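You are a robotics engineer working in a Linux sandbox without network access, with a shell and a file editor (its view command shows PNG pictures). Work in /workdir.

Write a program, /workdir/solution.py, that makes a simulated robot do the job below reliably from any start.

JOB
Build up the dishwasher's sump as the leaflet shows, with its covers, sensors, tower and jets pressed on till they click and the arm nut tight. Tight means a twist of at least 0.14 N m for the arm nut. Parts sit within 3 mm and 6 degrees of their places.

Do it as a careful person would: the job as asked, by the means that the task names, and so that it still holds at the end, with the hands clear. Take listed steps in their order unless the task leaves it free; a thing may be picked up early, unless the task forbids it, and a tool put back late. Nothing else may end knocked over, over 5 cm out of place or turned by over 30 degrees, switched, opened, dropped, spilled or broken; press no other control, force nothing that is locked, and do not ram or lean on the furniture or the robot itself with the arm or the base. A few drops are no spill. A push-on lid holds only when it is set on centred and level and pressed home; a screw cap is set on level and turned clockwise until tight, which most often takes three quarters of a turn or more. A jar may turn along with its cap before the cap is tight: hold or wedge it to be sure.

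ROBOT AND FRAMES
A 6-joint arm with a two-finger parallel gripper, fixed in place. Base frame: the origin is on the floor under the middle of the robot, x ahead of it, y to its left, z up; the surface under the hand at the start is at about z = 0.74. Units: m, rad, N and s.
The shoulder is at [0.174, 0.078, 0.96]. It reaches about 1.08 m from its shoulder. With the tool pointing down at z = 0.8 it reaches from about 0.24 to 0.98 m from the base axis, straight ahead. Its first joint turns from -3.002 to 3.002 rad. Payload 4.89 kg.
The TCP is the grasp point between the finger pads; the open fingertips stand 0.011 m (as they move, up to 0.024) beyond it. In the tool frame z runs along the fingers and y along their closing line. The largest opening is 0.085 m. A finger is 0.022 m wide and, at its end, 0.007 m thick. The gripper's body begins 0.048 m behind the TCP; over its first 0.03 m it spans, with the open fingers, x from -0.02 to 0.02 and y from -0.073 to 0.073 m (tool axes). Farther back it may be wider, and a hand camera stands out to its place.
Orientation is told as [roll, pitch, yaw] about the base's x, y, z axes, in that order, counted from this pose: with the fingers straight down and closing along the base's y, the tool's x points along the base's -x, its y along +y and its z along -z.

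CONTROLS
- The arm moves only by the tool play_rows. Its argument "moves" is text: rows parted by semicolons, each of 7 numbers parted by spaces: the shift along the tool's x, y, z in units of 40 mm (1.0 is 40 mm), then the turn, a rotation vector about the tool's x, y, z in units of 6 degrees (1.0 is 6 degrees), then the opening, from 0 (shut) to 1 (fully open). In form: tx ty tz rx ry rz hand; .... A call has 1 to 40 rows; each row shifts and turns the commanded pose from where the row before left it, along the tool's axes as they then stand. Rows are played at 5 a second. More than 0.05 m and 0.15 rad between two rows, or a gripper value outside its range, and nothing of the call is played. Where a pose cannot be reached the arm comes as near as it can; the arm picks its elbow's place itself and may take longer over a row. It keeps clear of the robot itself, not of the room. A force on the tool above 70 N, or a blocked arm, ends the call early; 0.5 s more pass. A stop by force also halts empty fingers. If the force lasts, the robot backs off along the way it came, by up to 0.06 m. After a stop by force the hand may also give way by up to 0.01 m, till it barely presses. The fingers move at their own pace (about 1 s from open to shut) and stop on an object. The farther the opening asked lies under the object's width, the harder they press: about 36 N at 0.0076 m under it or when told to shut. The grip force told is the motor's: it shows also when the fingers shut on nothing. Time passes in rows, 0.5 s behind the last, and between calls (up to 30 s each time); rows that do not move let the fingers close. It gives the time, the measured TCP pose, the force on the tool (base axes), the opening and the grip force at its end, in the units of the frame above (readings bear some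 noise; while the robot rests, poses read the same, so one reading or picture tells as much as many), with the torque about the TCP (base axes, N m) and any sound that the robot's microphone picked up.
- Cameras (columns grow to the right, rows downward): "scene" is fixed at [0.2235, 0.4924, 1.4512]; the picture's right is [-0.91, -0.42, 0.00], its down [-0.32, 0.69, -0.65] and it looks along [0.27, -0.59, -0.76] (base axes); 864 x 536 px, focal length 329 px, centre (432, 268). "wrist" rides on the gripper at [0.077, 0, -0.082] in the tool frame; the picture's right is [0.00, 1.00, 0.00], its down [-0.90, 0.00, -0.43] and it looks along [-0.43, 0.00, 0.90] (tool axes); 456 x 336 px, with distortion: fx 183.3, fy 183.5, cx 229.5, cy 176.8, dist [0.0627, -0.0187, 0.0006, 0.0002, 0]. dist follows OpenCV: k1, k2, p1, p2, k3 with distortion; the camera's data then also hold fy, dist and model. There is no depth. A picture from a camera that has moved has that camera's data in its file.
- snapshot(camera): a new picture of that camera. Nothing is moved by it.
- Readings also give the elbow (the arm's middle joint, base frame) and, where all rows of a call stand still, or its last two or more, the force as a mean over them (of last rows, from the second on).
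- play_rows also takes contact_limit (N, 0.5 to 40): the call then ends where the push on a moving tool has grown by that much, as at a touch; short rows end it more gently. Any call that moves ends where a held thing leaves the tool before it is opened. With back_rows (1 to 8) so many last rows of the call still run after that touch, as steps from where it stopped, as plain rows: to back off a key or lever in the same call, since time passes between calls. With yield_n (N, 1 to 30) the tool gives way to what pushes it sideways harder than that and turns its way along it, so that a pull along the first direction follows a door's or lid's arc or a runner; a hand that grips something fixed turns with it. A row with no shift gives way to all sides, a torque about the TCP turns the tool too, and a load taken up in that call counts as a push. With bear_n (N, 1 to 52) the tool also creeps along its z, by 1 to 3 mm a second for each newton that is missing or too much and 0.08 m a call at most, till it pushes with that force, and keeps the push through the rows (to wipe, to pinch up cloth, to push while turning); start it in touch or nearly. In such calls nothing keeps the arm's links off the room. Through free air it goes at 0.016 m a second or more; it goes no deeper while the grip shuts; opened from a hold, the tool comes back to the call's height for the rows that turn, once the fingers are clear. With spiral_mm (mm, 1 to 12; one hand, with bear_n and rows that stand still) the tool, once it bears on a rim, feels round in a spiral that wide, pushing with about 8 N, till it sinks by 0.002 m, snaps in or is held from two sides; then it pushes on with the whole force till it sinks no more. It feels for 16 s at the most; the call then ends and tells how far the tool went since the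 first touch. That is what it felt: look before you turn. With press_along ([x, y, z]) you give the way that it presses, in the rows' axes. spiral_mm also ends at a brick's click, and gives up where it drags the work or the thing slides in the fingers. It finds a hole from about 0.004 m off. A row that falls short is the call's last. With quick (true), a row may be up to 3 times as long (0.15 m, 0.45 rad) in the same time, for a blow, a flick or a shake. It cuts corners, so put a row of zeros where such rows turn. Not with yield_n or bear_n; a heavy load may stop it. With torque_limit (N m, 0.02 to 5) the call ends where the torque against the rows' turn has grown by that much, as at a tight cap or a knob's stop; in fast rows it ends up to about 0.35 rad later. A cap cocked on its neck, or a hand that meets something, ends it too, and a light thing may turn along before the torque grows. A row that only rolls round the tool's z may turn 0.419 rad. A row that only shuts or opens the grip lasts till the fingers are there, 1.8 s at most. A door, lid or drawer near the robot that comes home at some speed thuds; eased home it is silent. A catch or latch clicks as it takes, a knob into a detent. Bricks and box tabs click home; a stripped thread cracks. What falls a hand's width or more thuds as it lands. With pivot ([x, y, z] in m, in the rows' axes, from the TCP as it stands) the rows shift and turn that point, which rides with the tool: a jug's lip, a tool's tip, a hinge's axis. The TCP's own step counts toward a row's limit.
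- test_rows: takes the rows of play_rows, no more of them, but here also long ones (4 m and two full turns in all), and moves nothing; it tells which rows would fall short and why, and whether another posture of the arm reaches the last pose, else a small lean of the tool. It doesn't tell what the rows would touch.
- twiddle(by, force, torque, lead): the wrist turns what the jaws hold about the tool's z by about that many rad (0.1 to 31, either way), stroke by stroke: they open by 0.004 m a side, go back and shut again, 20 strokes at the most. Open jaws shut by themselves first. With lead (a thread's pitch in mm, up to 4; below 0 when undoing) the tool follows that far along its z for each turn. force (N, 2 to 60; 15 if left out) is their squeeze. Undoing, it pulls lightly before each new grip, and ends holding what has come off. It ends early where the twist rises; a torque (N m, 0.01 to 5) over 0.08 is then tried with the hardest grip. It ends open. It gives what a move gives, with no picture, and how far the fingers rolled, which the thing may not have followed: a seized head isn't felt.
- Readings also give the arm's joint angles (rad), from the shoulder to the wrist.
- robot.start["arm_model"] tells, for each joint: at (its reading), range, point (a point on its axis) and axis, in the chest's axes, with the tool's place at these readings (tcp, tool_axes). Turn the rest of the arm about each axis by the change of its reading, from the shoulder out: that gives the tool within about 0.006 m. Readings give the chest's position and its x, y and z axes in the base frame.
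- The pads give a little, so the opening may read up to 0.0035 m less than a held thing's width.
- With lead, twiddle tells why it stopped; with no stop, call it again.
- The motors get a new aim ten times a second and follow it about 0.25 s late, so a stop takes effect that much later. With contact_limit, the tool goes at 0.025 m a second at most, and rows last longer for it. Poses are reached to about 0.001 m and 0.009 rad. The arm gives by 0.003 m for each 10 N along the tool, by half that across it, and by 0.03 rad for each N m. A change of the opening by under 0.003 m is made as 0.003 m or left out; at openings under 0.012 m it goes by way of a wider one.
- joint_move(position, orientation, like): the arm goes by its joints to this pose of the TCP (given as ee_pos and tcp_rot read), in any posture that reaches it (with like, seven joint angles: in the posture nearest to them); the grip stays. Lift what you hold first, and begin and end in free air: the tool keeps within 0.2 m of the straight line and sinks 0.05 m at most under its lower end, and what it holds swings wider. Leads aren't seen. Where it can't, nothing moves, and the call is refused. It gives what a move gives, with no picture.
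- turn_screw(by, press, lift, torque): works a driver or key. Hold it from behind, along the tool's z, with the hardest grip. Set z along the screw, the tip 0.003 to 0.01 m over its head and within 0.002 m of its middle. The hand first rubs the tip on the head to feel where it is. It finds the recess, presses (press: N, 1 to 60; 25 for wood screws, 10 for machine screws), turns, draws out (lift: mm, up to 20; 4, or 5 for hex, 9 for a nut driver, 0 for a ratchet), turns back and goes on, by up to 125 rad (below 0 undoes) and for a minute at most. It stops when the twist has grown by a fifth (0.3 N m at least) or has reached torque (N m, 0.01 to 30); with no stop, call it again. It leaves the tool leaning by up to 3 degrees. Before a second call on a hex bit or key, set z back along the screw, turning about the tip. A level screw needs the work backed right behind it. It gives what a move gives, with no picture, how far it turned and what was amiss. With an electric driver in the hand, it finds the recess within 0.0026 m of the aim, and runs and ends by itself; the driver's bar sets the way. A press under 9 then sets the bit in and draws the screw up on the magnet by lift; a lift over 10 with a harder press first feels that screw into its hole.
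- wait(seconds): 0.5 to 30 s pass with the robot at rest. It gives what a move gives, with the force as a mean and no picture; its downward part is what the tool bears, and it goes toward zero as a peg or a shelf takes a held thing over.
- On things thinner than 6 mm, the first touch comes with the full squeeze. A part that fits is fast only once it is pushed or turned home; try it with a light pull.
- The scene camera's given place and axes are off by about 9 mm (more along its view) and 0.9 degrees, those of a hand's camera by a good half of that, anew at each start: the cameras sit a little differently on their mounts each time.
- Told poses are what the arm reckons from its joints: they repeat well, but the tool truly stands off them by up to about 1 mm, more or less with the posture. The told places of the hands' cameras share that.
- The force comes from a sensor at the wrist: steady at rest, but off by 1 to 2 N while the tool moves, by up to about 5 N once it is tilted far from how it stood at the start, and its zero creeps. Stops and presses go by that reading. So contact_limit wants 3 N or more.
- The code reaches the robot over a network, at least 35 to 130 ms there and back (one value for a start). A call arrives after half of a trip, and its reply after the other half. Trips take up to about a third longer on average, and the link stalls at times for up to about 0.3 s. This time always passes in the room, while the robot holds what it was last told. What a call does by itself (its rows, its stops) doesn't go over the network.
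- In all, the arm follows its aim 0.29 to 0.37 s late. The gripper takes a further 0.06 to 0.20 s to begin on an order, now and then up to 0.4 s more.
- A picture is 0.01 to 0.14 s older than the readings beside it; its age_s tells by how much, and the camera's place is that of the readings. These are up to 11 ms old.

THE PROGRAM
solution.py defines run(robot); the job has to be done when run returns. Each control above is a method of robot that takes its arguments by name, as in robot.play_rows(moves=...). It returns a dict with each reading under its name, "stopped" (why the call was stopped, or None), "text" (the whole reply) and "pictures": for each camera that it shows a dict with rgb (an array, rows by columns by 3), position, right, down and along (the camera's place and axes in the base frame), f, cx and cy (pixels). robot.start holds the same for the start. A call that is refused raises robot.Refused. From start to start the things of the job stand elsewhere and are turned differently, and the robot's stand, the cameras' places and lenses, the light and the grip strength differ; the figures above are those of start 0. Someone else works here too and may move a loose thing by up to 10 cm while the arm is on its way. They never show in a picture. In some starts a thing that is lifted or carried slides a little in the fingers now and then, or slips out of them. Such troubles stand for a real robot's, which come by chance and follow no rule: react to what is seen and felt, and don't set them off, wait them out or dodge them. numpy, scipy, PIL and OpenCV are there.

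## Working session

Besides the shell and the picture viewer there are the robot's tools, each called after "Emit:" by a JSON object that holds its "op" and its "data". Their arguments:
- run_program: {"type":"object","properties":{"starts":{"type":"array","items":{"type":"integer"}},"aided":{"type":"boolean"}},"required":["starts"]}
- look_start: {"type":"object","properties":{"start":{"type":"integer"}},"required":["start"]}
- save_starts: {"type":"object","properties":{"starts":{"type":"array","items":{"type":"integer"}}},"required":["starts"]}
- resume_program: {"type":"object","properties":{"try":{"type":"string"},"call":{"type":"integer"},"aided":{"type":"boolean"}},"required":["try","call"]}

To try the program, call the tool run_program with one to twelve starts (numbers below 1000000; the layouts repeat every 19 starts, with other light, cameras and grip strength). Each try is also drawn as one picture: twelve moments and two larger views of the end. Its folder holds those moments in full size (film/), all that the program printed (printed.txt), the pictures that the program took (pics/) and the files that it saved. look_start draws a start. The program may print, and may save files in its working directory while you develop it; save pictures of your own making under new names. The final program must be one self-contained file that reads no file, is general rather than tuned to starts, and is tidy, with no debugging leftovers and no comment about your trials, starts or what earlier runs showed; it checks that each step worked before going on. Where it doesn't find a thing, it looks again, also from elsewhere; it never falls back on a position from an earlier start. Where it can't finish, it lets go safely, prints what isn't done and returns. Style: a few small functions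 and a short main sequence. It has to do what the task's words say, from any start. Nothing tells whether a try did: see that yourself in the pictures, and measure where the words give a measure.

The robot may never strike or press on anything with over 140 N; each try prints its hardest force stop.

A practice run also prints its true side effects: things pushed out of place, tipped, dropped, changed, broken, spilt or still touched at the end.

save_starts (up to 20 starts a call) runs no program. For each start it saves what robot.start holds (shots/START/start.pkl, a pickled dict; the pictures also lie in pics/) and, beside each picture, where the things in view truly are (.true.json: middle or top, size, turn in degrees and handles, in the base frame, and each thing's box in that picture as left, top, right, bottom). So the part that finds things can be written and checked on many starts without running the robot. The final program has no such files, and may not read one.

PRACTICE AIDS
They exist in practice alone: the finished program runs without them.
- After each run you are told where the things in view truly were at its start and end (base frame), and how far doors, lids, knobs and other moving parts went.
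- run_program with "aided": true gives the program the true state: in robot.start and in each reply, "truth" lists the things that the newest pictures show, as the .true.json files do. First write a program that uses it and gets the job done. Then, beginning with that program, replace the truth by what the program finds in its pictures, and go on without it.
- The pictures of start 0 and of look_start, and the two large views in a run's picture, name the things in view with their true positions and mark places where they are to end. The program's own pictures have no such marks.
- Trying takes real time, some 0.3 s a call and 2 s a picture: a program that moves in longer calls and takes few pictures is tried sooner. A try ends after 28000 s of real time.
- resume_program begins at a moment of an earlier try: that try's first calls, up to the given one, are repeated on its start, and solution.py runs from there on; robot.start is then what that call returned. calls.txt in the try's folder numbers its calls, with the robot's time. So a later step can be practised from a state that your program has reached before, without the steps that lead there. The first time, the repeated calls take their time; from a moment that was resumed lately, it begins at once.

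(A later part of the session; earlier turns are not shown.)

```bash
cd /workdir && ls && ls runs && cat build.sh && wc -l src/* && cat src/0_head.py src/1_shapes.py src/1b_parts.py
```

```text
__pycache__
base.py
build.sh
dv.py
lib.py
log.sh
pics
runs
shots
solution.py
src
start0
tmp
002_start1
003_start0
004_start0
005_start0
006_start0
007_start0
008_start1
008_start6
008_start7
008_start9
009_start0
010_start0
011_start10
011_start11
011_start12
011_start13
011_start14
011_start16
011_start18
011_start2
011_start3
011_start4
011_start5
011_start8
012_start0
013_start0
013_start10
013_start3
#!/bin/sh
cd /workdir
cat src/0_head.py src/1_shapes.py src/1b_parts.py src/2_vision.py src/2b_search.py src/3_arm.py src/4_plan.py src/5_cell.py src/6_steps.py > tmp/all.py
if [ "$1" = final ]; then grep -v '# dev$' tmp/all.py > solution.py; else cat tmp/all.py $1 src/dev.py > solution.py; fi
python -m py_compile solution.py && wc -l solution.py
   60 src/0_head.py
  119 src/1_shapes.py
   81 src/1b_parts.py
  218 src/2_vision.py
  150 src/2b_search.py
  106 src/3_arm.py
  113 src/4_plan.py
  141 src/5_cell.py
  316 src/6_steps.py
   42 src/dev.py
 1346 total
"""Builds up the dishwasher sump with the wrist camera and the force sensor.

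Lengths are in mm with z counted from the table top, angles in degrees. A hand pose is
(x, y, z, yaw, lean): the closing line stays level, and a positive lean raises the camera.
"""
from dataclasses import dataclass, replace
from functools import cached_property, lru_cache
from itertools import product

import cv2
import numpy as np
from scipy.optimize import least_squares
from scipy.spatial.transform import Rotation

TABLE = np.array([0.0, 0.0, 740.0])
SHOULDER = np.array([60.0, 0.0, 220.0])
STIFFNESS = 2.5         # N for each mm that the hand is told to go on into a contact
FAST, SLOW = 42.0, 12.0  # mm a row
FULL_GAP = 85.0
WOOD = (1.175, 1.0, 0.79)
NUT, SPRAY_ARM = "arm nut", "spray arm"
CLEAR_MATCH, POOR_MATCH = 0.55, 0.3


class Trouble(Exception):
    """A step did not work out."""


# ---------------------------------------------------------------- frames

def frame(x=0.0, y=0.0, z=0.0, yaw=0.0, pitch=0.0):
    c, s, k, t = np.cos(np.radians(yaw)), np.sin(np.radians(yaw)), np.cos(np.radians(pitch)), np.sin(np.radians(pitch))
    return np.array([[c * k, -s, c * t, x], [s * k, c, s * t, y], [-t, 0, k, z], [0, 0, 0, 1]])


def hand_frame(pose):
    return frame(*pose) @ np.diag([-1.0, 1.0, -1.0, 1.0])


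def pose_of(tool):
    """The hand pose of a tool frame."""
    yaw = np.degrees(np.arctan2(-tool[0, 1], tool[1, 1]))
    return np.array([*tool[:3, 3], yaw, np.degrees(np.arctan2(tool[2, 0], -tool[2, 2]))])


def carry(place, points):
    return points @ place[:3, :3].T + place[:3, 3]


def heading(place):
    return np.degrees(np.arctan2(-place[0, 1], place[1, 1]))


def wrap(angle, period=360.0):
    return (angle + period / 2) % period - period / 2


def raised(pose, z):
    return np.array([pose[0], pose[1], z, pose[3], pose[4]])


# ---------------------------------------------------------------- shapes

def outline(radius, x=0.0, y=0.0, long=0.0, wide=0.0, taper=0.0):
    """Points and outward normals round a rectangle with rounded corners."""
    count = 4 * int(1.85 * np.sqrt(radius))
    turn = (np.arange(count) + 0.5) * 2 * np.pi / max(count, 1)
    normals = [np.c_[np.cos(turn), np.sin(turn)]]
    points = [np.sign(normals[0]) * (long, wide) + radius * normals[0]]
    for axis, (half, other) in enumerate(((long, wide), (wide, long))):
        count = int(min(half / 1.5, 8 + half / 10))
        for sign in (-1, 1):
            run = ((np.arange(count) + 0.5) / max(count, 1) * 2 - 1) * half
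            points.append(np.roll(np.c_[run, np.full(count, sign * (other + radius))], axis, 1))
            normals.append(np.roll(np.tile((0, sign), (count, 1)), axis, 1))
    points = np.vstack(points)
    points[:, 1] -= np.sign(points[:, 1]) * taper * np.minimum(abs(points[:, 0]), long)
    return points + (x, y), np.vstack(normals)


def level(points, z):
    return np.c_[points, np.full(len(points), float(z))]


def plan_distance(prisms, points):
    """Distance, seen from above, of points (..., 1 or prisms, 2) from each prism."""
    _, _, radius, x, y, long, wide, taper = prisms.T
    run = abs(points[..., 0] - x)
    a, b = run - long, abs(points[..., 1] - y) - wide + taper * np.minimum(run, long)
    return np.hypot(np.maximum(a, 0), np.maximum(b, 0)) + np.minimum(np.maximum(a, b), 0) - radius


def prism_distance(prisms, points):
    flat, z = plan_distance(prisms, points[..., None, :2]), points[..., 2:]
    upright = np.maximum(z - prisms[:, 1], prisms[:, 0] - z)
    return np.hypot(np.maximum(flat, 0), np.maximum(upright, 0)) + np.minimum(np.maximum(flat, upright), 0)


class Shape:
    """Upright prisms (bottom, top, *outline), with holes of the same form sunk into them."""

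    def __init__(self, prisms, holes=()):
        self.prisms, self.holes = (np.array([(*row, 0, 0, 0, 0, 0)[:8] for row in rows], float).reshape(-1, 8)
                                   for rows in (prisms, holes))
        self.height = self.prisms[:, 1].max()
        self.walls = [(outline(*prism[2:])[0], *prism[:2]) for prism in self.prisms]
        self.corners = np.vstack([level(points, z) for points, *ends in self.walls for z in ends])
        self.radius = np.hypot(*self.corners[:, :2].T).max()
        self.middle = np.array([0, 0, np.average(self.prisms[:, :2].mean(1), weights=[
            (top - bottom) * cv2.contourArea(cv2.convexHull(rim.astype(np.float32))) for rim, bottom, top in self.walls])])
        points, tangents, probes = [], [], []
        loops = [(prism[i], prism[2:], 0.4, 0.3 - 0.6 * i) for prism in self.prisms for i in (0, 1)]
        loops += [(z, hole[2:], 0, 0.3 if z else -0.3) for hole in self.holes for z in hole[:2] if z in (0, hole[1])]
        for z, size, out, up in loops:
            rim, normals = outline(*size)
            free = prism_distance(self.prisms, level(rim + out * normals, z + up)).min(-1) > 0
            points.append(level(rim, z)[free])
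            tangents.append(level(normals[:, ::-1] * (-1, 1), 0)[free])
            probes.append(level(rim + out * normals, z - up if out and z in (0, self.height) else z + up)[free])
        self.points, self.tangents, self.probes = np.vstack(points), np.vstack(tangents), np.vstack(probes)

    def distance(self, points):
        distance = prism_distance(self.prisms, points).min(-1)
        for hole in self.holes:
            distance = np.maximum(distance, -prism_distance((hole + (0, 9, 0, 0, 0, 0, 0, 0))[None], points)[..., 0])
        return distance

    def rests(self):
        """The ways that it can rest other than upright, as (pitch, height of its origin)."""
        if self.radius > 60:
            return [(180, self.height)]
        profile = [(sign * (r + max(long, wide)), z) for *ends, r, _, _, long, wide, _ in self.prisms for z in ends for sign in (-1, 1)]
        hull, found = cv2.convexHull(np.float32(profile))[:, 0], []
        for a, b in zip(hull, np.roll(hull, -1, 0)):
            pitch = np.degrees(np.arctan2(b[1] - a[1], b[0] - a[0])) if a[1] != b[1] else 180 * (a[1] > 0)
            weight = (self.middle[1:] - a) @ (b - a) / ((b - a) @ (b - a))
            if pitch > 0 and 0 < weight < 1 and np.hypot(*(b - a)) > 0.3 * max(self.height, self.radius):
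                found.append((pitch, a @ (np.sin(np.radians(pitch)), -np.cos(np.radians(pitch)))))
        return found

    def hides(self, points, eye):
        """Whether the shape stands between each point and the eye."""
        rays = (eye - points)[:, None]
        ends = (self.prisms[:, :2].T[:, None] - points[:, 2:]) / (rays[..., 2] + 1e-9)
        near, far = np.maximum(ends.min(0), 0), np.minimum(ends.max(0), 1)
        closest = ((self.prisms[:, 3:5] - points[:, None, :2]) * rays[..., :2]).sum(-1) / (rays[..., :2] ** 2).sum(-1)
        along = np.stack([near, far, np.clip(closest, near, far)])[..., None]
        return ((plan_distance(self.prisms, points[:, None, :2] + along * rays[..., :2]).min(0) < 0) & (near < far)).any(1)

    def edges(self, eye):
        """Points and directions of the edges that the eye sees."""
        points, tangents, probes = [self.points], [self.tangents], [self.probes]
        for rim, bottom, top in self.walls:
            heights = np.linspace(bottom, top, int(min((top - bottom) / 3, 8)) + 2)[1:-1]
            middle, ahead = rim.mean(0), rim.mean(0) - eye[:2]
            if len(heights) and np.hypot(*ahead) > 1.3 * np.hypot(*(rim - middle).T).max():
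                bearing = (rim - eye[:2]) @ (-ahead[1], ahead[0]) / ((rim - eye[:2]) @ ahead)
                for side in rim[[bearing.argmin(), bearing.argmax()]]:
                    out = (side - middle) * 0.5 / np.hypot(*(side - middle))
                    points.append(np.c_[np.tile(side, (len(heights), 1)), heights])
                    tangents.append(np.tile((0, 0, 1), (len(heights), 1)))
                    probes.append(points[-1] + (*out, 0))
        seen = ~self.hides(np.vstack(probes), eye)
        return np.vstack(points)[seen], np.vstack(tangents)[seen]


def finger_reach(gap):
    """How far the fingertips stand beyond the TCP."""
    return np.interp(gap, (0, 20, 40, 60, 85), (24, 24.1, 22.4, 18.7, 11))


def finger_blocks(gap):
    """Convex pieces of both fingers in the tool frame, each as two rectangles (x, inner y, outer y, z)."""
    half, tip = gap / 2, finger_reach(gap)
    pad, base = (11, half, half + 7, tip), (11, half, half + 14, tip - 37)
    joint, palm = (19, half + 6, half + 27, tip - 50), (20, 10, 48 + 0.3 * gap, -58)
    return [np.array([(x * sign, y * side, z) for x, *span, z in piece for sign in (-1, 1) for y in span])
            for side in (-1, 1) for piece in ((pad, base), (base, joint), (joint, palm))]



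# ---------------------------------------------------------------- what the leaflet shows

@dataclass(eq=False)
class Thing:
    name: str
    shape: Shape
    colour: str = None
    seat: tuple = None      # where its foot belongs, in the sump's axes
    entry: float = 0.0      # the height at which its foot meets what guides it there
    band: tuple = None      # the fingers take it between these heights, over this width, this far off its middle
    period: int = 0         # it looks the same after this turn; 0 if it is round
    skews: tuple = None     # the hand's turns against it that give a grip; None for any
    clicks: bool = False
    bare: float = 0.0       # below this height it doesn't have its colour
    propped: float = 0.0    # it may lie this high on a rack
    place: np.ndarray = None
    grip: object = None     # how it is held while it is carried
    fitted: bool = False

    @cached_property
    def inner(self):
        """Points just inside the coloured part of a small thing."""
        points = self.shape.corners[(self.shape.corners[:, 2] >= self.bare) & (self.shape.radius < 30)]
        return (0.7 * points + 0.3 * points.mean(0))[::1 + len(points) // 30] if len(points) else points


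def sump():
    prisms = [(0, 7.5, 0, 0, 0, 135, 102.5), (7.5, 20, 30, 2.3, 1.8, 92, 63.5), (20, 55, 33.9, -76), (20, 39, 32.5),
              (20, 32, 35.7), (20, 40, 18.7, 88, -48), (20, 32, 22.5, 88, -48), (20, 40, 12, 100, 30),
              (20, 32, 16.3, 100, 30), (20, 32, 11.8, 5, -72), (20, 32, 7.8, -60, -72), (20, 55, 3.5, 36, 70)]
    holes = [(20, 55, 29.9, -76), (20, 39, 29.1), (20, 40, 16, 88, -48), (20, 40, 9.5, 100, 30),
             (20, 32, 8.6, 5, -72), (20, 32, 4.7, -60, -72)]
    return Thing("sump", Shape(prisms, holes), "dark", period=360)


def parts():
    """The loose parts in the leaflet's order."""
    blades = [(19, 27.5, 4), (19, 27.5, 0, 0, 0, 13, 1.2), (19, 27.5, 0, 0, 0, 1.2, 13)]
    jet = Shape([(0, 13, 7.5)], [(9, 13, 2.1), (0, 9, 4.3)])
    return [
        Thing("flood float", Shape([(0, 19.3, 20)], [(0, 19.3, 4.5)]), "yellow", (36, 70, 20), 55, (5, 19.3, 40, 0)),
        Thing("drain rotor", Shape([(0, 17, 8), (17, 19, 13.5), *blades]), "white", (88, -48, 20), 40,
              (20.5, 27.5, 26, 0), 90, (0, 90, 180, 270), bare=17),
        Thing("check valve", Shape([(0, 26, 8.7)]), "red", (100, 30, 20), 40, (20.3, 26, 17.4, 0)),
        Thing("float stop", Shape([(0, 14, 8.3)], [(0, 10, 3.8)]), "white", (36, 70, 45), 55, (3, 14, 16.6, 0), clicks=True),
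        Thing("drain cover", Shape([(0, 21, 22.5)], [(0, 18, 19)]), "white", (88, -48, 32), 48, (5, 21, 45, 0), clicks=True),
        Thing("valve cap", Shape([(0, 19.7, 16)], [(0, 17, 12.3)]), "black", (100, 30, 32), 46, (5, 19.7, 32, 0), clicks=True),
        Thing("heat probe", Shape([(0, 10, 4.3), (10, 28, 7)]), "green", (-60, -72, 21), 32, (14, 28, 14, 0),
              clicks=True, bare=10),
        Thing("soil sensor", Shape([(0, 11, 8), (11, 27.3, 11.3)], [(27, 27.3, 7)]), "orange", (5, -72, 21), 32,
              (14, 27.3, 22.6, 0), clicks=True),
        Thing("diverter gear", Shape([(0, 9, 9.6)], [(0, 9, 4)]), "black", (0, 0, 20), 41, (2, 9, 19, 0)),
        Thing("diverter disc", Shape([(0, 4, 27.5), (4, 14, 7.8)], [(1, 4, 5.8, 18), (1, 4, 5.8, -11.6, 13.8), (1, 14, 3.3)]),
              "blue", (0, 0, 29), 41, (6, 14, 15.8, 0), 360),
        Thing("spray tower", Shape([(0, 17.5, 36.5), (17.5, 22, 17.2), (22, 56, 12.75), (56, 88, 5.75)]), "grey",
              (0, 0, 32), 44, (32, 56, 25.5, 0), clicks=True),
        Thing("fine filter", Shape([(0, 49, 29)], [(2, 49, 25.8)]), "dark", (-76, 0, 20), 55, (37, 49, 58, 0)),
        Thing("flat screen", Shape([(0, 2, 0, 0, 0, 75, 43), (2, 13, 33.5, -34), (2, 13, 17.2, 42)],
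                                   [(1, 13, 30, -34), (1, 13, 13.3, 42)]), "grey", (-42, 0, 55), 121,
              (4, 13, 67, -34), 360, propped=8),
        Thing("coarse filter", Shape([(0, 26, 24), (26, 29, 29), (29, 43.5, 0, 0, 0, 23, 3)], [(28, 29, 22.5)]), "blue",
              (-76, 0, 43), 69, (32, 43.5, 6, 0), 180, (0, 180)),
        Thing("arm bearing", Shape([(0, 6, 12.8)], [(0, 6, 6.3)]), "white", (0, 0, 88), 121, (1.5, 6, 25.6, 0)),
        Thing("spray arm", Shape([(0, 16.3, 21.7), (0, 14, 10, 0, 0, 130, 8, 0.05), (14, 22, 4, 122), (14, 22, 4, -122)],
                                 [(0, 16.3, 6.5)]), "white", (0, 0, 94), 121, (3, 16.3, 43.6, 0), 180, (0, 15, -15, 180, 165, 195)),
        Thing("arm nut", Shape([(0, 15.3, 14.8)], [(0, 12, 6.2)]), "black", (0, 0, 120.5), 121, (3, 15.3, 29.8, 0)),
        Thing("first end jet", jet, "red", (122, 0, 108.3), 116, (3, 13, 15, 0), clicks=True),
        Thing("second end jet", jet, "red", (-122, 0, 108.3), 116, (3, 13, 15, 0), clicks=True),
    ]


def tray():
    return Thing("tray", Shape([(0, 12, 13, 0, 0, 137, 117)], [(4, 12, 10.5, 0, 0, 137, 117)]), "pale blue", period=180)


def holders():
    """The two sockets that one of the trays has, in that tray's axes."""
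    return Thing("holders", Shape([(4, 15, 7.8, -55, -93), (4, 15, 11.8, -55, -35)],
                                  [(4, 15, 4.7, -55, -93), (4, 15, 8.6, -55, -35)]))
```

```bash
cd /workdir && cat src/2_vision.py src/2b_search.py
```

```text
# ---------------------------------------------------------------- pictures

# Bounds on warmth and on magenta, as shares of the brightness, and on the brightness against the picture's.
COLOURS = {
    "red": ((0.2, 1), (0.17, 1), (0, 9)),
    "orange": ((0.185, 0.5), (-0.07, 0.14), (0, 9)),
    "yellow": ((0.15, 0.5), (-0.4, -0.09), (0, 9)),
    "green": ((-0.2, 0.14), (-1, -0.11), (0, 9)),
    "blue": ((-1, -0.17), (0.02, 1), (0, 9)),
    "pale blue": ((-0.19, -0.05), (-0.05, 0.05), (0.2, 9)),
    "white": ((-0.045, 0.06), (-0.06, 0.05), (0.55, 9)),
    "grey": ((-0.055, 0.06), (-0.06, 0.05), (0.4, 1.6)),
    "dark": ((-0.11, 0.06), (-0.06, 0.06), (-1, 0.78)),
    "black": ((-0.07, 0.09), (-0.06, 0.06), (-1, 0.55)),
}


def sample(image, pixels):
    flat = np.asarray(pixels, np.float32).reshape(-1, pixels.shape[-2], 2)
    values = cv2.remap(image, flat, None, cv2.INTER_LINEAR)
    return values.reshape(pixels.shape[:-1] + image.shape[2:])


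class View:
    """A wrist picture, enlarged twice, with its edges and the place that it was taken from."""

    def __init__(self, picture, tool, gap, mount, gain):
        self.lens = np.array([picture["f"], picture["fy"]]) * 2, np.array([picture["cx"], picture["cy"]]) * 2 + 0.5
        self.dist, self.tool = picture["dist"], tool
        self.axes = np.array([picture["right"], picture["down"], picture["along"]]).T
        self.mount(mount)
        self.rgb = cv2.GaussianBlur(cv2.resize(picture["rgb"].astype(np.float32), None, fx=2, fy=2,
                                               interpolation=cv2.INTER_CUBIC), (0, 0), 1.0)
        mixed = cv2.transform(self.rgb, np.array([[0.4, 0.4, 0.3], [0.8, -0.8, 0], [0.5, 0.5, -1.0]], np.float32))
        gx, gy = cv2.Sobel(mixed, -1, 1, 0, scale=0.25), cv2.Sobel(mixed, -1, 0, 1, scale=0.25)
        total = np.ones((1, 3), np.float32)
        xx, xy, yy = (cv2.transform(product, total) for product in (gx * gx, gx * gy, gy * gy))
        self.slope = cv2.merge([xx, xy, yy])
        power = cv2.magnitude(xx - yy, 2 * xy) + 1e-3
        faint = (1.2 + 0.02 * cv2.blur(np.ascontiguousarray(mixed[..., 0]), (9, 9))) ** 2
        weight = power / ((power + faint) * cv2.dilate(power, np.ones((5, 5))))
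        self.lines = cv2.merge([(xx - yy) * weight, 2 * xy * weight])
        self.soft_lines = cv2.GaussianBlur(self.lines, (0, 0), 1.5)
        self.free = np.zeros(self.rgb.shape[:2], np.uint8)
        self.free[5:-30, 5:-5] = 1
        for block in finger_blocks(gap):
            self.cover(carry(tool, block))
        self.balance(gain)

    def balance(self, gain):
        red, green, blue = cv2.split(self.rgb * gain.astype(np.float32))
        light = red + green + blue + 30
        usual = np.percentile(light[self.free > 0][::16], 70)
        self.tones = (red - blue) / light, (red + blue - 2 * green) / light, light / usual
        self.tints = {}

    def tint(self, colour):
        """How well each pixel has the colour, from 0 to 1."""
        if colour not in self.tints:
            inside = [np.minimum(tone - low, high - tone) / soft
                      for tone, (low, high), soft in zip(self.tones, COLOURS[colour], (0.03, 0.03, 0.25))]
            self.tints[colour] = np.clip(np.min(inside, 0) + 0.5, 0, 1).astype(np.float32)
        return self.tints[colour]

    def mount(self, error):
        """Corrects the camera's place on the hand by a shift and a turn in the tool's axes."""
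        self.eye = carry(self.tool, error[:3] + (77, 0, -81.5))
        self.turn = Rotation.from_rotvec(self.tool[:3, :3] @ error[3:], degrees=True).as_matrix() @ self.axes

    def project(self, points):
        local = (points - self.eye) @ self.turn
        flat = local[..., :2] / np.maximum(local[..., 2:], 1)
        k1, k2, p1, p2, _ = self.dist
        square = np.minimum((flat ** 2).sum(-1, keepdims=True), 3)
        bent = flat * (1 + (k1 + k2 * square) * square + 2 * (flat @ (p2, p1))[..., None]) + square * (p2, p1)
        return np.clip(bent * self.lens[0] + self.lens[1], -3e4, 3e4)

    def cover(self, points):
        hull = cv2.convexHull(self.project(points).astype(np.int32))
        cv2.fillConvexPoly(self.free, hull, 0)
        cv2.polylines(self.free, [hull], True, 0, 9)

    def shows(self, points):
        return sample(self.free, self.project(points)) > 0

    def edges(self, shape, place):
        """The shape's edge points in this picture, their pixels and the edges' normals there."""
        points, tangents = shape.edges(carry(np.linalg.inv(place), self.eye))
        points = carry(place, points)
        pixels = self.project(points)
        along = self.project(points + 0.5 * tangents @ place[:3, :3].T) - pixels
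        normals = along[:, ::-1] * (-1, 1) / (np.hypot(*along.T)[:, None] + 1e-9)
        seen = sample(self.free, pixels) > 0
        return points[seen], pixels[seen], normals[seen], len(seen)


def doubled(normals):
    return np.c_[normals[:, 0] ** 2 - normals[:, 1] ** 2, 2 * normals[:, 0] * normals[:, 1]]


def agreement(views, shape, place):
    """How well the shape's edges lie on those of the pictures (0 to 1), and the share of them in sight."""
    total, count, share = 0.0, 0, 0.0
    for view in views:
        points, pixels, normals, of = view.edges(shape, place)
        if len(points):
            total += (sample(view.lines, pixels) * doubled(normals)).sum()
            count, share = count + len(points), max(share, len(points) / of)
    return total / (count + 8), share


def scan(views, thing, place, span, step, axes=np.eye(3)[:2]):
    """The score and the place of the best shift of the thing along the axes, on a grid, by edges and colour."""
    ticks = np.arange(-(span // step), span // step + 1) * step
    shifts = np.stack(np.meshgrid(*[ticks] * len(axes)), -1).reshape(-1, len(axes))
    total, count, inner = np.zeros(len(shifts)), 0, carry(place, thing.inner)

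    def moved(points):
        pixels = view.project(points)
        return pixels + np.tensordot(shifts, np.array([view.project(points + axis) - pixels for axis in axes]), 1)

    for view in views:
        points, _, normals, _ = view.edges(thing.shape, place)
        if len(points):
            few = slice(None, None, 1 + len(points) // 200)
            total += sample(view.soft_lines, moved(points[few])).reshape(len(shifts), -1) @ doubled(normals[few]).ravel()
            count += len(points[few])
            if len(inner):
                total += 0.3 * len(points[few]) * sample(view.tint(thing.colour), moved(inner)).mean(1)
    return total.max() / (count + 8), nudged(place, np.append(shifts[total.argmax()] @ axes, np.zeros(3)))


def edge_offsets(view, pixels, normals, span):
    """For each pixel, the way along its normal to the nearest clear edge, and how much that edge counts."""
    ticks = np.arange(-span - 0.5, span + 0.6, 0.5)
    across = np.c_[normals[:, 0] ** 2, 2 * normals[:, 0] * normals[:, 1], normals[:, 1] ** 2]
    slope = (sample(view.slope, pixels[:, None] + ticks[:, None] * normals[:, None]) * across[:, None]).sum(-1)
    slope = np.sqrt(np.maximum(slope, 0))
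    slope = slope[:, :-2] + 2 * slope[:, 1:-1] + slope[:, 2:]
    before, here, after = slope[:, :-2], slope[:, 1:-1], slope[:, 2:]
    peaks = (here >= before) * (here > after) * np.sqrt(here) * np.exp(-0.5 * (ticks[2:-2] / span) ** 2)
    at = np.arange(len(pixels)), peaks.argmax(1)
    offsets = ticks[2:-2][at[1]] + 0.25 * (after[at] - before[at]) / np.maximum(2 * here[at] - before[at] - after[at], 1e-6)
    offsets = np.clip(offsets, -span, span)
    clear = (sample(view.lines, pixels + offsets[:, None] * normals) * doubled(normals)).sum(1)
    return offsets, np.maximum(clear, 0) ** 2 * (peaks[at] > 0)


def nudged(place, change):
    """The place after a shift (mm) and a turn about its own origin (degrees), both in the table's axes."""
    moved = place.copy()
    moved[:3, :3] = Rotation.from_rotvec(change[3:], degrees=True).as_matrix() @ place[:3, :3]
    moved[:3, 3] += change[:3]
    return moved


SLIDE, SLIDE_AND_TURN, SLIDE_AND_SINK = np.eye(6)[[0, 1]], np.eye(6)[[0, 1, 5]], np.eye(6)[[0, 1, 2]]


def refine(views, shape, place, ways, mount=None):
    """Fits the shape's edges by moving it in the given ways; with a mount, that is fitted too, in place."""
    for span in (5, 4, 3, 3):
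        rates, offsets, weights = [], [], []
        for view in views:
            points, pixels, normals, _ = view.edges(shape, place)
            if len(points) < 4:
                continue
            moved = [view.project(points + way[:3] + np.cross(np.radians(way[3:]), points - place[:3, 3])) for way in ways]
            if mount is not None:
                for way in np.eye(6):
                    view.mount(mount + way)
                    moved.append(view.project(points))
                view.mount(mount)
            rates.append(((np.array(moved) - pixels) * normals).sum(-1).T)
            offset, weight = edge_offsets(view, pixels, normals, span)
            offsets.append(offset)
            weights.append(weight)
        if not rates:
            break
        rates, offsets, weights = np.vstack(rates), np.concatenate(offsets), np.concatenate(weights)
        change = np.zeros(rates.shape[1])
        for _ in range(4):
            weighted = rates.T * weights / (1 + ((offsets - rates @ change) / (0.3 * span)) ** 2)
            change = np.linalg.solve(weighted @ rates + 0.3 * np.eye(len(change)), weighted @ offsets)
        place = nudged(place, change[:len(ways)] @ ways)
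        if mount is not None:
            mount += change[len(ways):]
            for view in views:
                view.mount(mount)
    return place


def turned(place, yaw):
    return nudged(place, np.array([0, 0, 0, 0, 0, yaw], float))


def calibrate(views, thing, guess):
    """The camera's error on its mount and the shape's place, from pictures taken with the hand turned apart."""
    shape = thing.shape
    points, targets = shape.corners[::10], []
    for view in views:
        tries = [scan([view], thing, nudged(guess, np.array([0, 0, z, 0, 0, yaw])), 27, 1.5)
                 for yaw in (-3, -1, 1, 3) for z in (-8, -4, 0, 4, 8)]
        seen = max(tries, key=lambda found: found[0])[1]
        targets.append(view.project(carry(refine([view], shape, refine([view], shape, seen, np.eye(6)), np.eye(6)), points)))

    def misfit(unknown):
        for view in views:
            view.mount(unknown[3:])
        moved = carry(nudged(guess, unknown[:3] @ SLIDE_AND_TURN), points)
        return np.append([view.project(moved) - target for view, target in zip(views, targets)], unknown[6:] * 3)

    unknown = least_squares(misfit, np.zeros(9), loss="soft_l1").x
    misfit(unknown)
    mount = unknown[3:]
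    return refine(views, shape, nudged(guess, unknown[:3] @ SLIDE_AND_TURN), SLIDE_AND_TURN, mount), mount



# ---------------------------------------------------------------- finding things

def tilt(place):
    return np.degrees(np.arccos(np.clip(place[2, 2], -1, 1)))


def middle(thing, place=None):
    return carry(thing.place if place is None else place, thing.shape.middle)


def top_of(thing):
    return carry(thing.place, thing.shape.corners)[:, 2].max()


def distance(things, points):
    """Distance of each point from the nearest of the things and the table."""
    nearest = points[..., 2]
    for thing in things:
        nearest = np.minimum(nearest, thing.shape.distance(carry(np.linalg.inv(thing.place), points)))
    return nearest


def floor(things, point):
    """The height of the surface that a thing at this point stands on; thin walls don't count."""
    heights = np.arange(0, 130, 0.5)
    columns = np.array([level(np.tile(point[:2] + shift, (len(heights), 1)), 0) + np.outer(heights, (0, 0, 1))
                        for shift in ((3, 3), (-3, -3), (3, -3), (-3, 3))])
    return ((distance(things, columns) < 0.01) * heights).max(1).min()


def overlaps(thing, place, others):
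    """Whether the thing at this place would share its room with one of the others."""
    core = carry(place, thing.shape.middle + 0.5 * (thing.shape.corners[::3] - thing.shape.middle))
    return any((prism_distance(other.shape.prisms, carry(np.linalg.inv(other.place), core)).min(-1) < 0).mean() > 0.2
               for other in others)


def colour_match(views, thing, place):
    """How much more the thing's outline is filled with its colour than what lies round it."""
    inside, outside = [np.zeros(3)], [np.zeros(1)]
    for view in views:
        blocks = [view.project(carry(place, np.vstack([level(rim, bottom), level(rim, top)])))
                  for rim, bottom, top in thing.shape.walls if bottom >= thing.bare]
        pixels = np.vstack(blocks)
        low, high = np.maximum(pixels.min(0) - 8, 0).astype(int), np.maximum(pixels.max(0) + 8, 0).astype(int)
        window = np.s_[low[1]:high[1], low[0]:high[0]]
        free, tint = view.free[window], view.tint(thing.colour)[window]
        if free.any():
            mask = np.zeros_like(free)
            for block in blocks:
                cv2.fillConvexPoly(mask, cv2.convexHull((block - low).round().astype(np.int32)), 1)
            inside.append(tint[mask * free > 0])
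            outside.append(tint[(cv2.dilate(mask, np.ones((13, 13))) - cv2.dilate(mask, np.ones((5, 5)))) * free > 0])
    return np.concatenate(inside).mean() - 0.7 * np.concatenate(outside).mean()


def match(views, thing, place):
    """How well the thing at this place explains the pictures; edges and colour both have to fit."""
    edges, share = agreement(views, thing.shape, place)
    return np.sqrt(max(edges, 0) * max(colour_match(views, thing, place), 0)) * min(1, 2 * share)


def colour_plan(views, colour, grid):
    """How much the points of the grid have the colour in the pictures that show them."""
    pixels = [view.project(grid) for view in views]
    seen = np.array([sample(view.free, at) for view, at in zip(views, pixels)])
    return ((seen * [sample(view.tint(colour), at) for view, at in zip(views, pixels)]).sum(0) + 0.01) / (seen.sum(0) + 0.03)


def proposals(views, thing, box, others, count):
    """The places in the box (low corner, high corner) where most of the thing's colour is, clear of the others."""
    shape = thing.shape
    step = float(np.clip(shape.radius / 12, 2, 5))
    grid = np.stack(np.meshgrid(*[np.arange(low, high, step) for low, high in zip(*box)], [3]), -1)[:, :, 0]
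    plans = [colour_plan(views, thing.colour, grid + (0, 0, z)) for z in (shape.middle[2], shape.height)[:1 + (shape.radius < 30)]]
    for plan, other in product(plans, others):
        rim = cv2.convexHull(((carry(other.place, other.shape.corners)[:, :2] - box[0]) / step).astype(np.int32))
        cv2.fillConvexPoly(plan, rim, 0)
    span = np.arange(-int(shape.radius / step + 5), int(shape.radius / step + 6)) * step
    patch = np.stack(np.meshgrid(span, span, [0]), -1)[:, :, 0]
    tries, scores = list(product(np.arange(0, 180, 4) if shape.radius > 60 else [0], plans)), []
    for yaw, plan in tries:
        off = plan_distance(shape.prisms, carry(frame(yaw=-yaw), patch)[..., None, :2]).min(-1)
        inner, ring = off < 0, (off > step) & (off < 4 * step)
        scores.append(cv2.filter2D(plan, -1, inner / inner.sum() - 0.9 * ring / ring.sum()))
    best, which, found = np.max(scores, 0), np.argmax(scores, 0), []
    least = max(0.08, 0.3 * best.max())
    while len(found) < count and best.max() > least:
        at = np.unravel_index(best.argmax(), best.shape)
        found.append(frame(*grid[at][:2], 0, tries[which[at]][0]))
        best[np.hypot(*(grid - grid[at])[..., :2].transpose(2, 0, 1)) < np.clip(1.5 * shape.radius, 15, 100)] = 0
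    return found


def set_down(thing, point, ground, yaw, pitch=0.0, height=0.0):
    """The thing's place with its middle over the point."""
    place = frame(0, 0, floor(ground, point) + height, yaw, pitch)
    place[:2, 3] = point[:2] - middle(thing, place)[:2]
    return place


def snug(views, thing, places, ground, span):
    """The best fit of the thing near any of the places, at rest on the ground, and its score."""
    step = 1.0 if span < 15 else 2.0
    tries = sorted((scan(views, thing, place, span, step) for place in places), key=lambda found: -found[0])
    fits = []
    for _, place in tries[:2]:
        start = min(places, key=lambda start: np.abs(start - place)[:3, :3].sum())
        sink = floor(ground, middle(thing, place)) - floor(ground, middle(thing, start))
        if sink:
            place = scan(views, thing, nudged(place, np.eye(6)[2] * sink), 6, 1)[1]
        place = refine(views, thing.shape, place, SLIDE_AND_TURN if thing.period or tilt(place) > 1 else SLIDE)
        fits.append((match(views, thing, place), place))
    return max(fits, key=lambda fit: fit[0])


def in_sight(views, thing, place):
    return [view for view in views if view.shows(carry(place, thing.shape.corners)).mean() > 0.3]


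def best_fit(views, thing, guess, ground, span, enough=CLEAR_MATCH):
    """The thing's score and place near the guess: upright if that fits well, else in the best of its rests."""
    point, wide = guess[:3, 3], thing.shape.radius > 60
    sight = in_sight(views, thing, guess)
    yaws = heading(guess) + (np.add.outer((0, 180), (-3, 0, 3)).ravel() if wide else np.arange(0, max(thing.period, 1), 15))
    start = set_down(thing, point, ground, 0)
    fits = [snug(sight, thing, [turned(frame(z=lift) @ start, yaw) for yaw in yaws], ground, span)
            for lift in {0, thing.propped}]
    if thing.seat and max(score for score, _ in fits) < enough:
        for pitch, height in thing.shape.rests():
            start = set_down(thing, point, ground, 0, pitch, height)
            turns = yaws if pitch == 180 else range(0, 360, 15)
            score, place = snug(sight, thing, [frame(*point, yaw) @ frame(*-point) @ start for yaw in turns], ground, span)
            fits.append((score - (0.1 if pitch == 180 else 0.04), place))
    return max(fits, key=lambda fit: fit[0])


def search(views, thing, box, ground, others):
    """Scores and places, the best first, of what looks like the thing in the box."""
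    span = 22 if thing.shape.radius > 28 else 12

    def promise(guess):
        place = set_down(thing, guess[:3, 3], ground, heading(guess))
        return scan(in_sight(views, thing, place), thing, place, span, 2)[0]

    guesses = sorted(proposals(views, thing, box, others, 4 if thing.shape.radius > 60 else 16), key=promise)[-4:]
    fits = [best_fit(views, thing, guess, ground, span) for guess in guesses]
    return sorted((fit for fit in fits if not overlaps(thing, fit[1], others)), key=lambda fit: -fit[0])
```

```bash
cd /workdir && cat src/3_arm.py src/4_plan.py
```

```text
# ---------------------------------------------------------------- arm

def posture(pose):
    """How far the arm is stretched (1 is the most that is used), its first and last joint, and its wrist's housings."""
    tool = hand_frame(pose)
    along = tool[:3, 2]
    wrist = tool[:3, 3] - 242 * along - SHOULDER
    first = np.arctan2(wrist[1], wrist[0]) - np.arcsin(134 / np.hypot(*wrist[:2]))
    side = np.array([-np.sin(first), np.cos(first), 0])
    out = np.array([-along[2] * side[1], along[2] * side[0], along[0] * side[1] - along[1] * side[0]])
    out /= np.linalg.norm(out)
    last = np.arctan2(out @ tool[:3, 1], -out @ tool[:3, 0])
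    housings = np.array([wrist, wrist - 100 * out, wrist - 100 * out - 134 * side])
    return np.linalg.norm(housings[2]) / 803, np.degrees(first), np.degrees(last), housings + SHOULDER


def reachable(pose):
    stretch, _, last, _ = posture(pose)
    return stretch <= 1 and abs(last) <= 166


def within_reach(pose):
    """The pose, drawn towards the robot as far as the arm needs it."""
    pose = np.array(pose, float)
    while posture(pose)[0] > 1.005:
        pose[:2] *= 0.997
    return pose


class Arm:
    def __init__(self, robot):
        self.robot = robot
        self.opening, self.clicked = FULL_GAP, False
        self.read(robot.start)

    def read(self, reply):
        self.tool = np.eye(4)
        self.tool[:3, :3] = Rotation.from_euler("xyz", reply["tcp_rot"]).as_matrix() * (-1, 1, -1)
        self.tool[:3, 3] = np.array(reply["ee_pos"]) * 1000 - TABLE
        self.pose = pose_of(self.tool)
        self.gap = reply["finger_gap"] * 1000
        self.push = reply["force"][2]
        self.twist = reply["wrist_torque"][2]
        self.joints = np.degrees(reply["joint angles"])
        self.stopped = reply["stopped"]
        self.clicked |= any(word in reply["text"].partition("heard")[2] for word in ("snap", "click"))

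    def play(self, rows, **options):
        """Plays rows of (shift in mm, turn in degrees, opening in mm); tells whether all were played."""
        rows = np.array(rows, float) / (40, 40, 40, 6, 6, 6, FULL_GAP)
        for first in range(0, len(rows), 40):
            moves = ";".join(" ".join(f"{value:.5f}" for value in row) for row in rows[first:first + 40])
            self.read(self.robot.play_rows(moves=moves, **options))
            if self.stopped:
                return False
        return True

    def rows_through(self, legs):
        """Rows along straight legs (pose, mm a row), turning the way that the last joint allows."""
        rows, tool, start, roll = [], self.tool, self.pose, self.joints[0] - self.joints[-1]
        for pose, step in legs:
            _, first, last, _ = posture(pose)
            way = pose - start
            way[3] = first - last - roll + wrap(way[3] - (first - last - roll))
            count = int(max(1, np.ceil(np.linalg.norm(way[:3]) / step), np.ceil(np.hypot(*way[3:]) / 8.2)))
            for i in range(1, count + 1):
                between = hand_frame(within_reach(start + way * i / count))
                move, tool = np.linalg.inv(tool) @ between, between
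                rows.append([*move[:3, 3], *Rotation.from_matrix(move[:3, :3]).as_rotvec(degrees=True), self.opening])
            start, roll = pose, first - last
        return rows

    def move(self, *legs):
        """Moves through free air and comes to rest."""
        if not self.play(self.rows_through(legs) + [self.row()]):
            raise Trouble(f"a move ended early: {self.stopped}")

    def row(self, down=0.0, roll=0.0):
        return [*self.tool[2, :3] * -down, 0, 0, roll, self.opening]

    def feel_down(self, pose, force=5.0):
        """Goes straight over the pose and slowly down to it; tells whether it touched something on the way."""
        return not self.play(self.rows_through([(raised(pose, self.pose[2] - 1), 4), (pose, 4)]), contact_limit=force)

    def press(self, force):
        """Presses down until that force is reached or something clicks, then eases off."""
        for _ in range(6):
            if self.clicked or self.push > force - 2:
                break
            if not self.play([self.row(min(force + 1 - self.push, 13) / STIFFNESS / 3)] * 3):
                break
        self.ease()

    def ease(self):
        if self.push > 5:
            self.play([self.row((2 - self.push) / STIFFNESS / 2)] * 2)

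    def feel_round(self):
        """Feels in a spiral for the way on down."""
        self.play([self.row()] * 3, bear_n=10, spiral_mm=3, press_along=(-self.tool[2, :3]).tolist())
        self.ease()

    def grip(self, opening):
        self.opening = float(np.clip(opening, 0, FULL_GAP))
        self.play([self.row()])


# ---------------------------------------------------------------- choosing a grip

@dataclass
class Grip:
    pose: np.ndarray        # of the hand as it shuts
    width: float            # of the part between the fingers
    opening: float          # on the way down
    hold: np.ndarray        # the part's place in the tool frame
    goal: np.ndarray        # where the part is carried to
    home: bool              # whether that is its seat


@lru_cache
def hand_balls(gap):
    """Balls (x, y, z, radius) in the tool frame that fill the hand."""
    balls = [(x, y, -48, 0) for x in (-20, -7, 7, 20) for y in (-20, -7, 7, 20)]
    balls += [(0, 0, -105, 44), (0, 0, -150, 46), (86, 0, -91, 22), (58, 0, -100, 22), (-47, 0, -102, 24)]
    for i, block in enumerate(finger_blocks(gap)):
        low, high, counts = block[0:4], block[4:8], (9, 3, 11) if i % 3 == 0 else (5, 3, 4)
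        for x, y, z in product(*(np.linspace(0, 1, count) for count in counts)):
            balls.append((*np.outer((1 - x, x), (1 - y, y)).ravel() @ (low + z * (high - low)), 1.5 * (i % 3 > 0)))
    return np.array(balls)


def clearance(things, pose, gap):
    """The room between the hand and the things, a little generous from above."""
    balls = hand_balls(gap)
    centres = np.vstack([carry(hand_frame(pose), balls[:, :3]), posture(pose)[3]]) + (0, 0, 1.5)
    radii = np.append(balls[:, 3], (62, 62, 66))
    room = (centres[:, 2] - radii).min()
    for thing in things:
        local = carry(np.linalg.inv(thing.place), centres)
        near = (np.hypot(*local[:, :2].T) - radii < thing.shape.radius + 6) & (local[:, 2] - radii < thing.shape.height + 6)
        if near.any():
            room = min(room, (thing.shape.distance(local[near]) - radii[near]).min())
    return room


def tightness(room):
    return max(0.0, 2.8 - room) ** 2 + 0.3 * max(0.0, 5 - room) + 40 * (room < 0.4)


def cheapest(options, extra):
    """Of options (cost, ...), the least total and its outcome, where extra tells (further cost, outcome) for one."""
    best = np.inf, None
    for cost, *option in sorted(options, key=lambda option: option[0]):
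        if cost >= best[0]:
            break
        more, outcome = extra(*option)
        if cost + more < best[0]:
            best = cost + more, outcome
    return best


def grip_pose(part, yaw, lean, share, offset):
    """The hand's pose with that share of the part's band on the pads, so far off their middle, and the width there."""
    bottom, top, width, aside = part.band
    turn, length = hand_frame((0, 0, 0, yaw, lean))[:3, :3], share * (top - bottom)
    along = abs(turn[:, 2] @ part.place[:3, 2])
    depth = length / 2 * along + 4.5 * (1 - along ** 2)
    centre = carry(part.place, np.array([aside, 0, top - length / 2]))
    if abs(turn[:, 1] @ part.place[:3, 2]) > 0.5:
        span = (carry(part.place, part.shape.corners) - centre) @ turn[:, 1]
        centre, width = centre + turn[:, 1] * (span.max() + span.min()) / 2, np.ptp(span)
    return np.array([*centre - turn @ (offset, 0, finger_reach(width) - depth), yaw, lean]), width


def grip_options(part, arm, avoid):
    """Ways to take the part, as (cost, yaw, lean, share, offset); a lying part may also be taken by its ends."""
    upright, lying = tilt(part.place) < 20, 20 < tilt(part.place) < 160
    skews = (0, 180) if lying else part.skews or range(0, 360, 15)
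    ways = list(product(skews, range(-40, 41, 10) if upright else range(-45, 61, 5))) + [(90, 0), (-90, 0)] * int(lying)
    for (skew, lean), share, offset in product(ways, (1, 0.7, 0.45), (0, 3.5, -3.5, 7, -7)):
        yaw = wrap(skew + heading(part.place) * (lying or bool(part.skews)))
        cost = abs(wrap(yaw - arm.pose[3])) / 90 + abs(yaw) / 180 + abs(offset) * 0.4 + (1 - share) * 6
        cost += max(0.1 * lean, -0.2 * lean) * upright + 6 * sum(abs(wrap(yaw - tried, 180)) < 20 for tried in avoid)
        yield cost, yaw, lean, share, offset


def choose_grip(part, arm, things, goals, avoid):
    """The best way to take the part and set it at one of the goals (cost, place, home), clear of the things."""
    known = {}

    def set_down_cost(pose, gap, goal, home):
        if not reachable(pose) or not -46 < pose[4] < 61:
            return np.inf, None
        key = tuple(pose.round(1))
        if key not in known:
            known[key] = tightness(clearance(things, pose, gap))
        return known[key], (goal, home)

    def grip_cost(yaw, lean, share, offset):
        pose, width = grip_pose(part, yaw, lean, share, offset)
        narrow, wide = round(width + 6), min(round(width + 13), FULL_GAP)
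        if narrow > FULL_GAP or not reachable(pose) or not reachable(raised(pose, pose[2] + 60)):
            return np.inf, None
        tight = tightness(clearance(things + [part], pose, narrow))
        if tight > 40:
            return np.inf, None
        hold, options = np.linalg.inv(hand_frame(pose)) @ part.place, []
        for cost, goal, home in goals:
            tool, screwed = goal @ np.linalg.inv(hold), home and part.name == NUT
            if abs(tool[2, 1]) < 0.02 and not (screwed and (lean or offset)):
                put = pose_of(tool)
                roll = abs(posture(put)[2] + 150) / 30 if screwed else abs(wrap(put[3] - yaw)) / 120 + abs(put[3]) / 240
                options.append((cost + roll, put, narrow, goal, home))
        cost, outcome = cheapest(options, set_down_cost)
        roomy = tightness(clearance(things + [part], pose, wide)) < tight + 1.5
        return tight + cost + 1.5 * (not roomy), outcome and Grip(pose, width, wide if roomy else narrow, hold, *outcome)

    return cheapest(grip_options(part, arm, avoid), grip_cost)[1]
```

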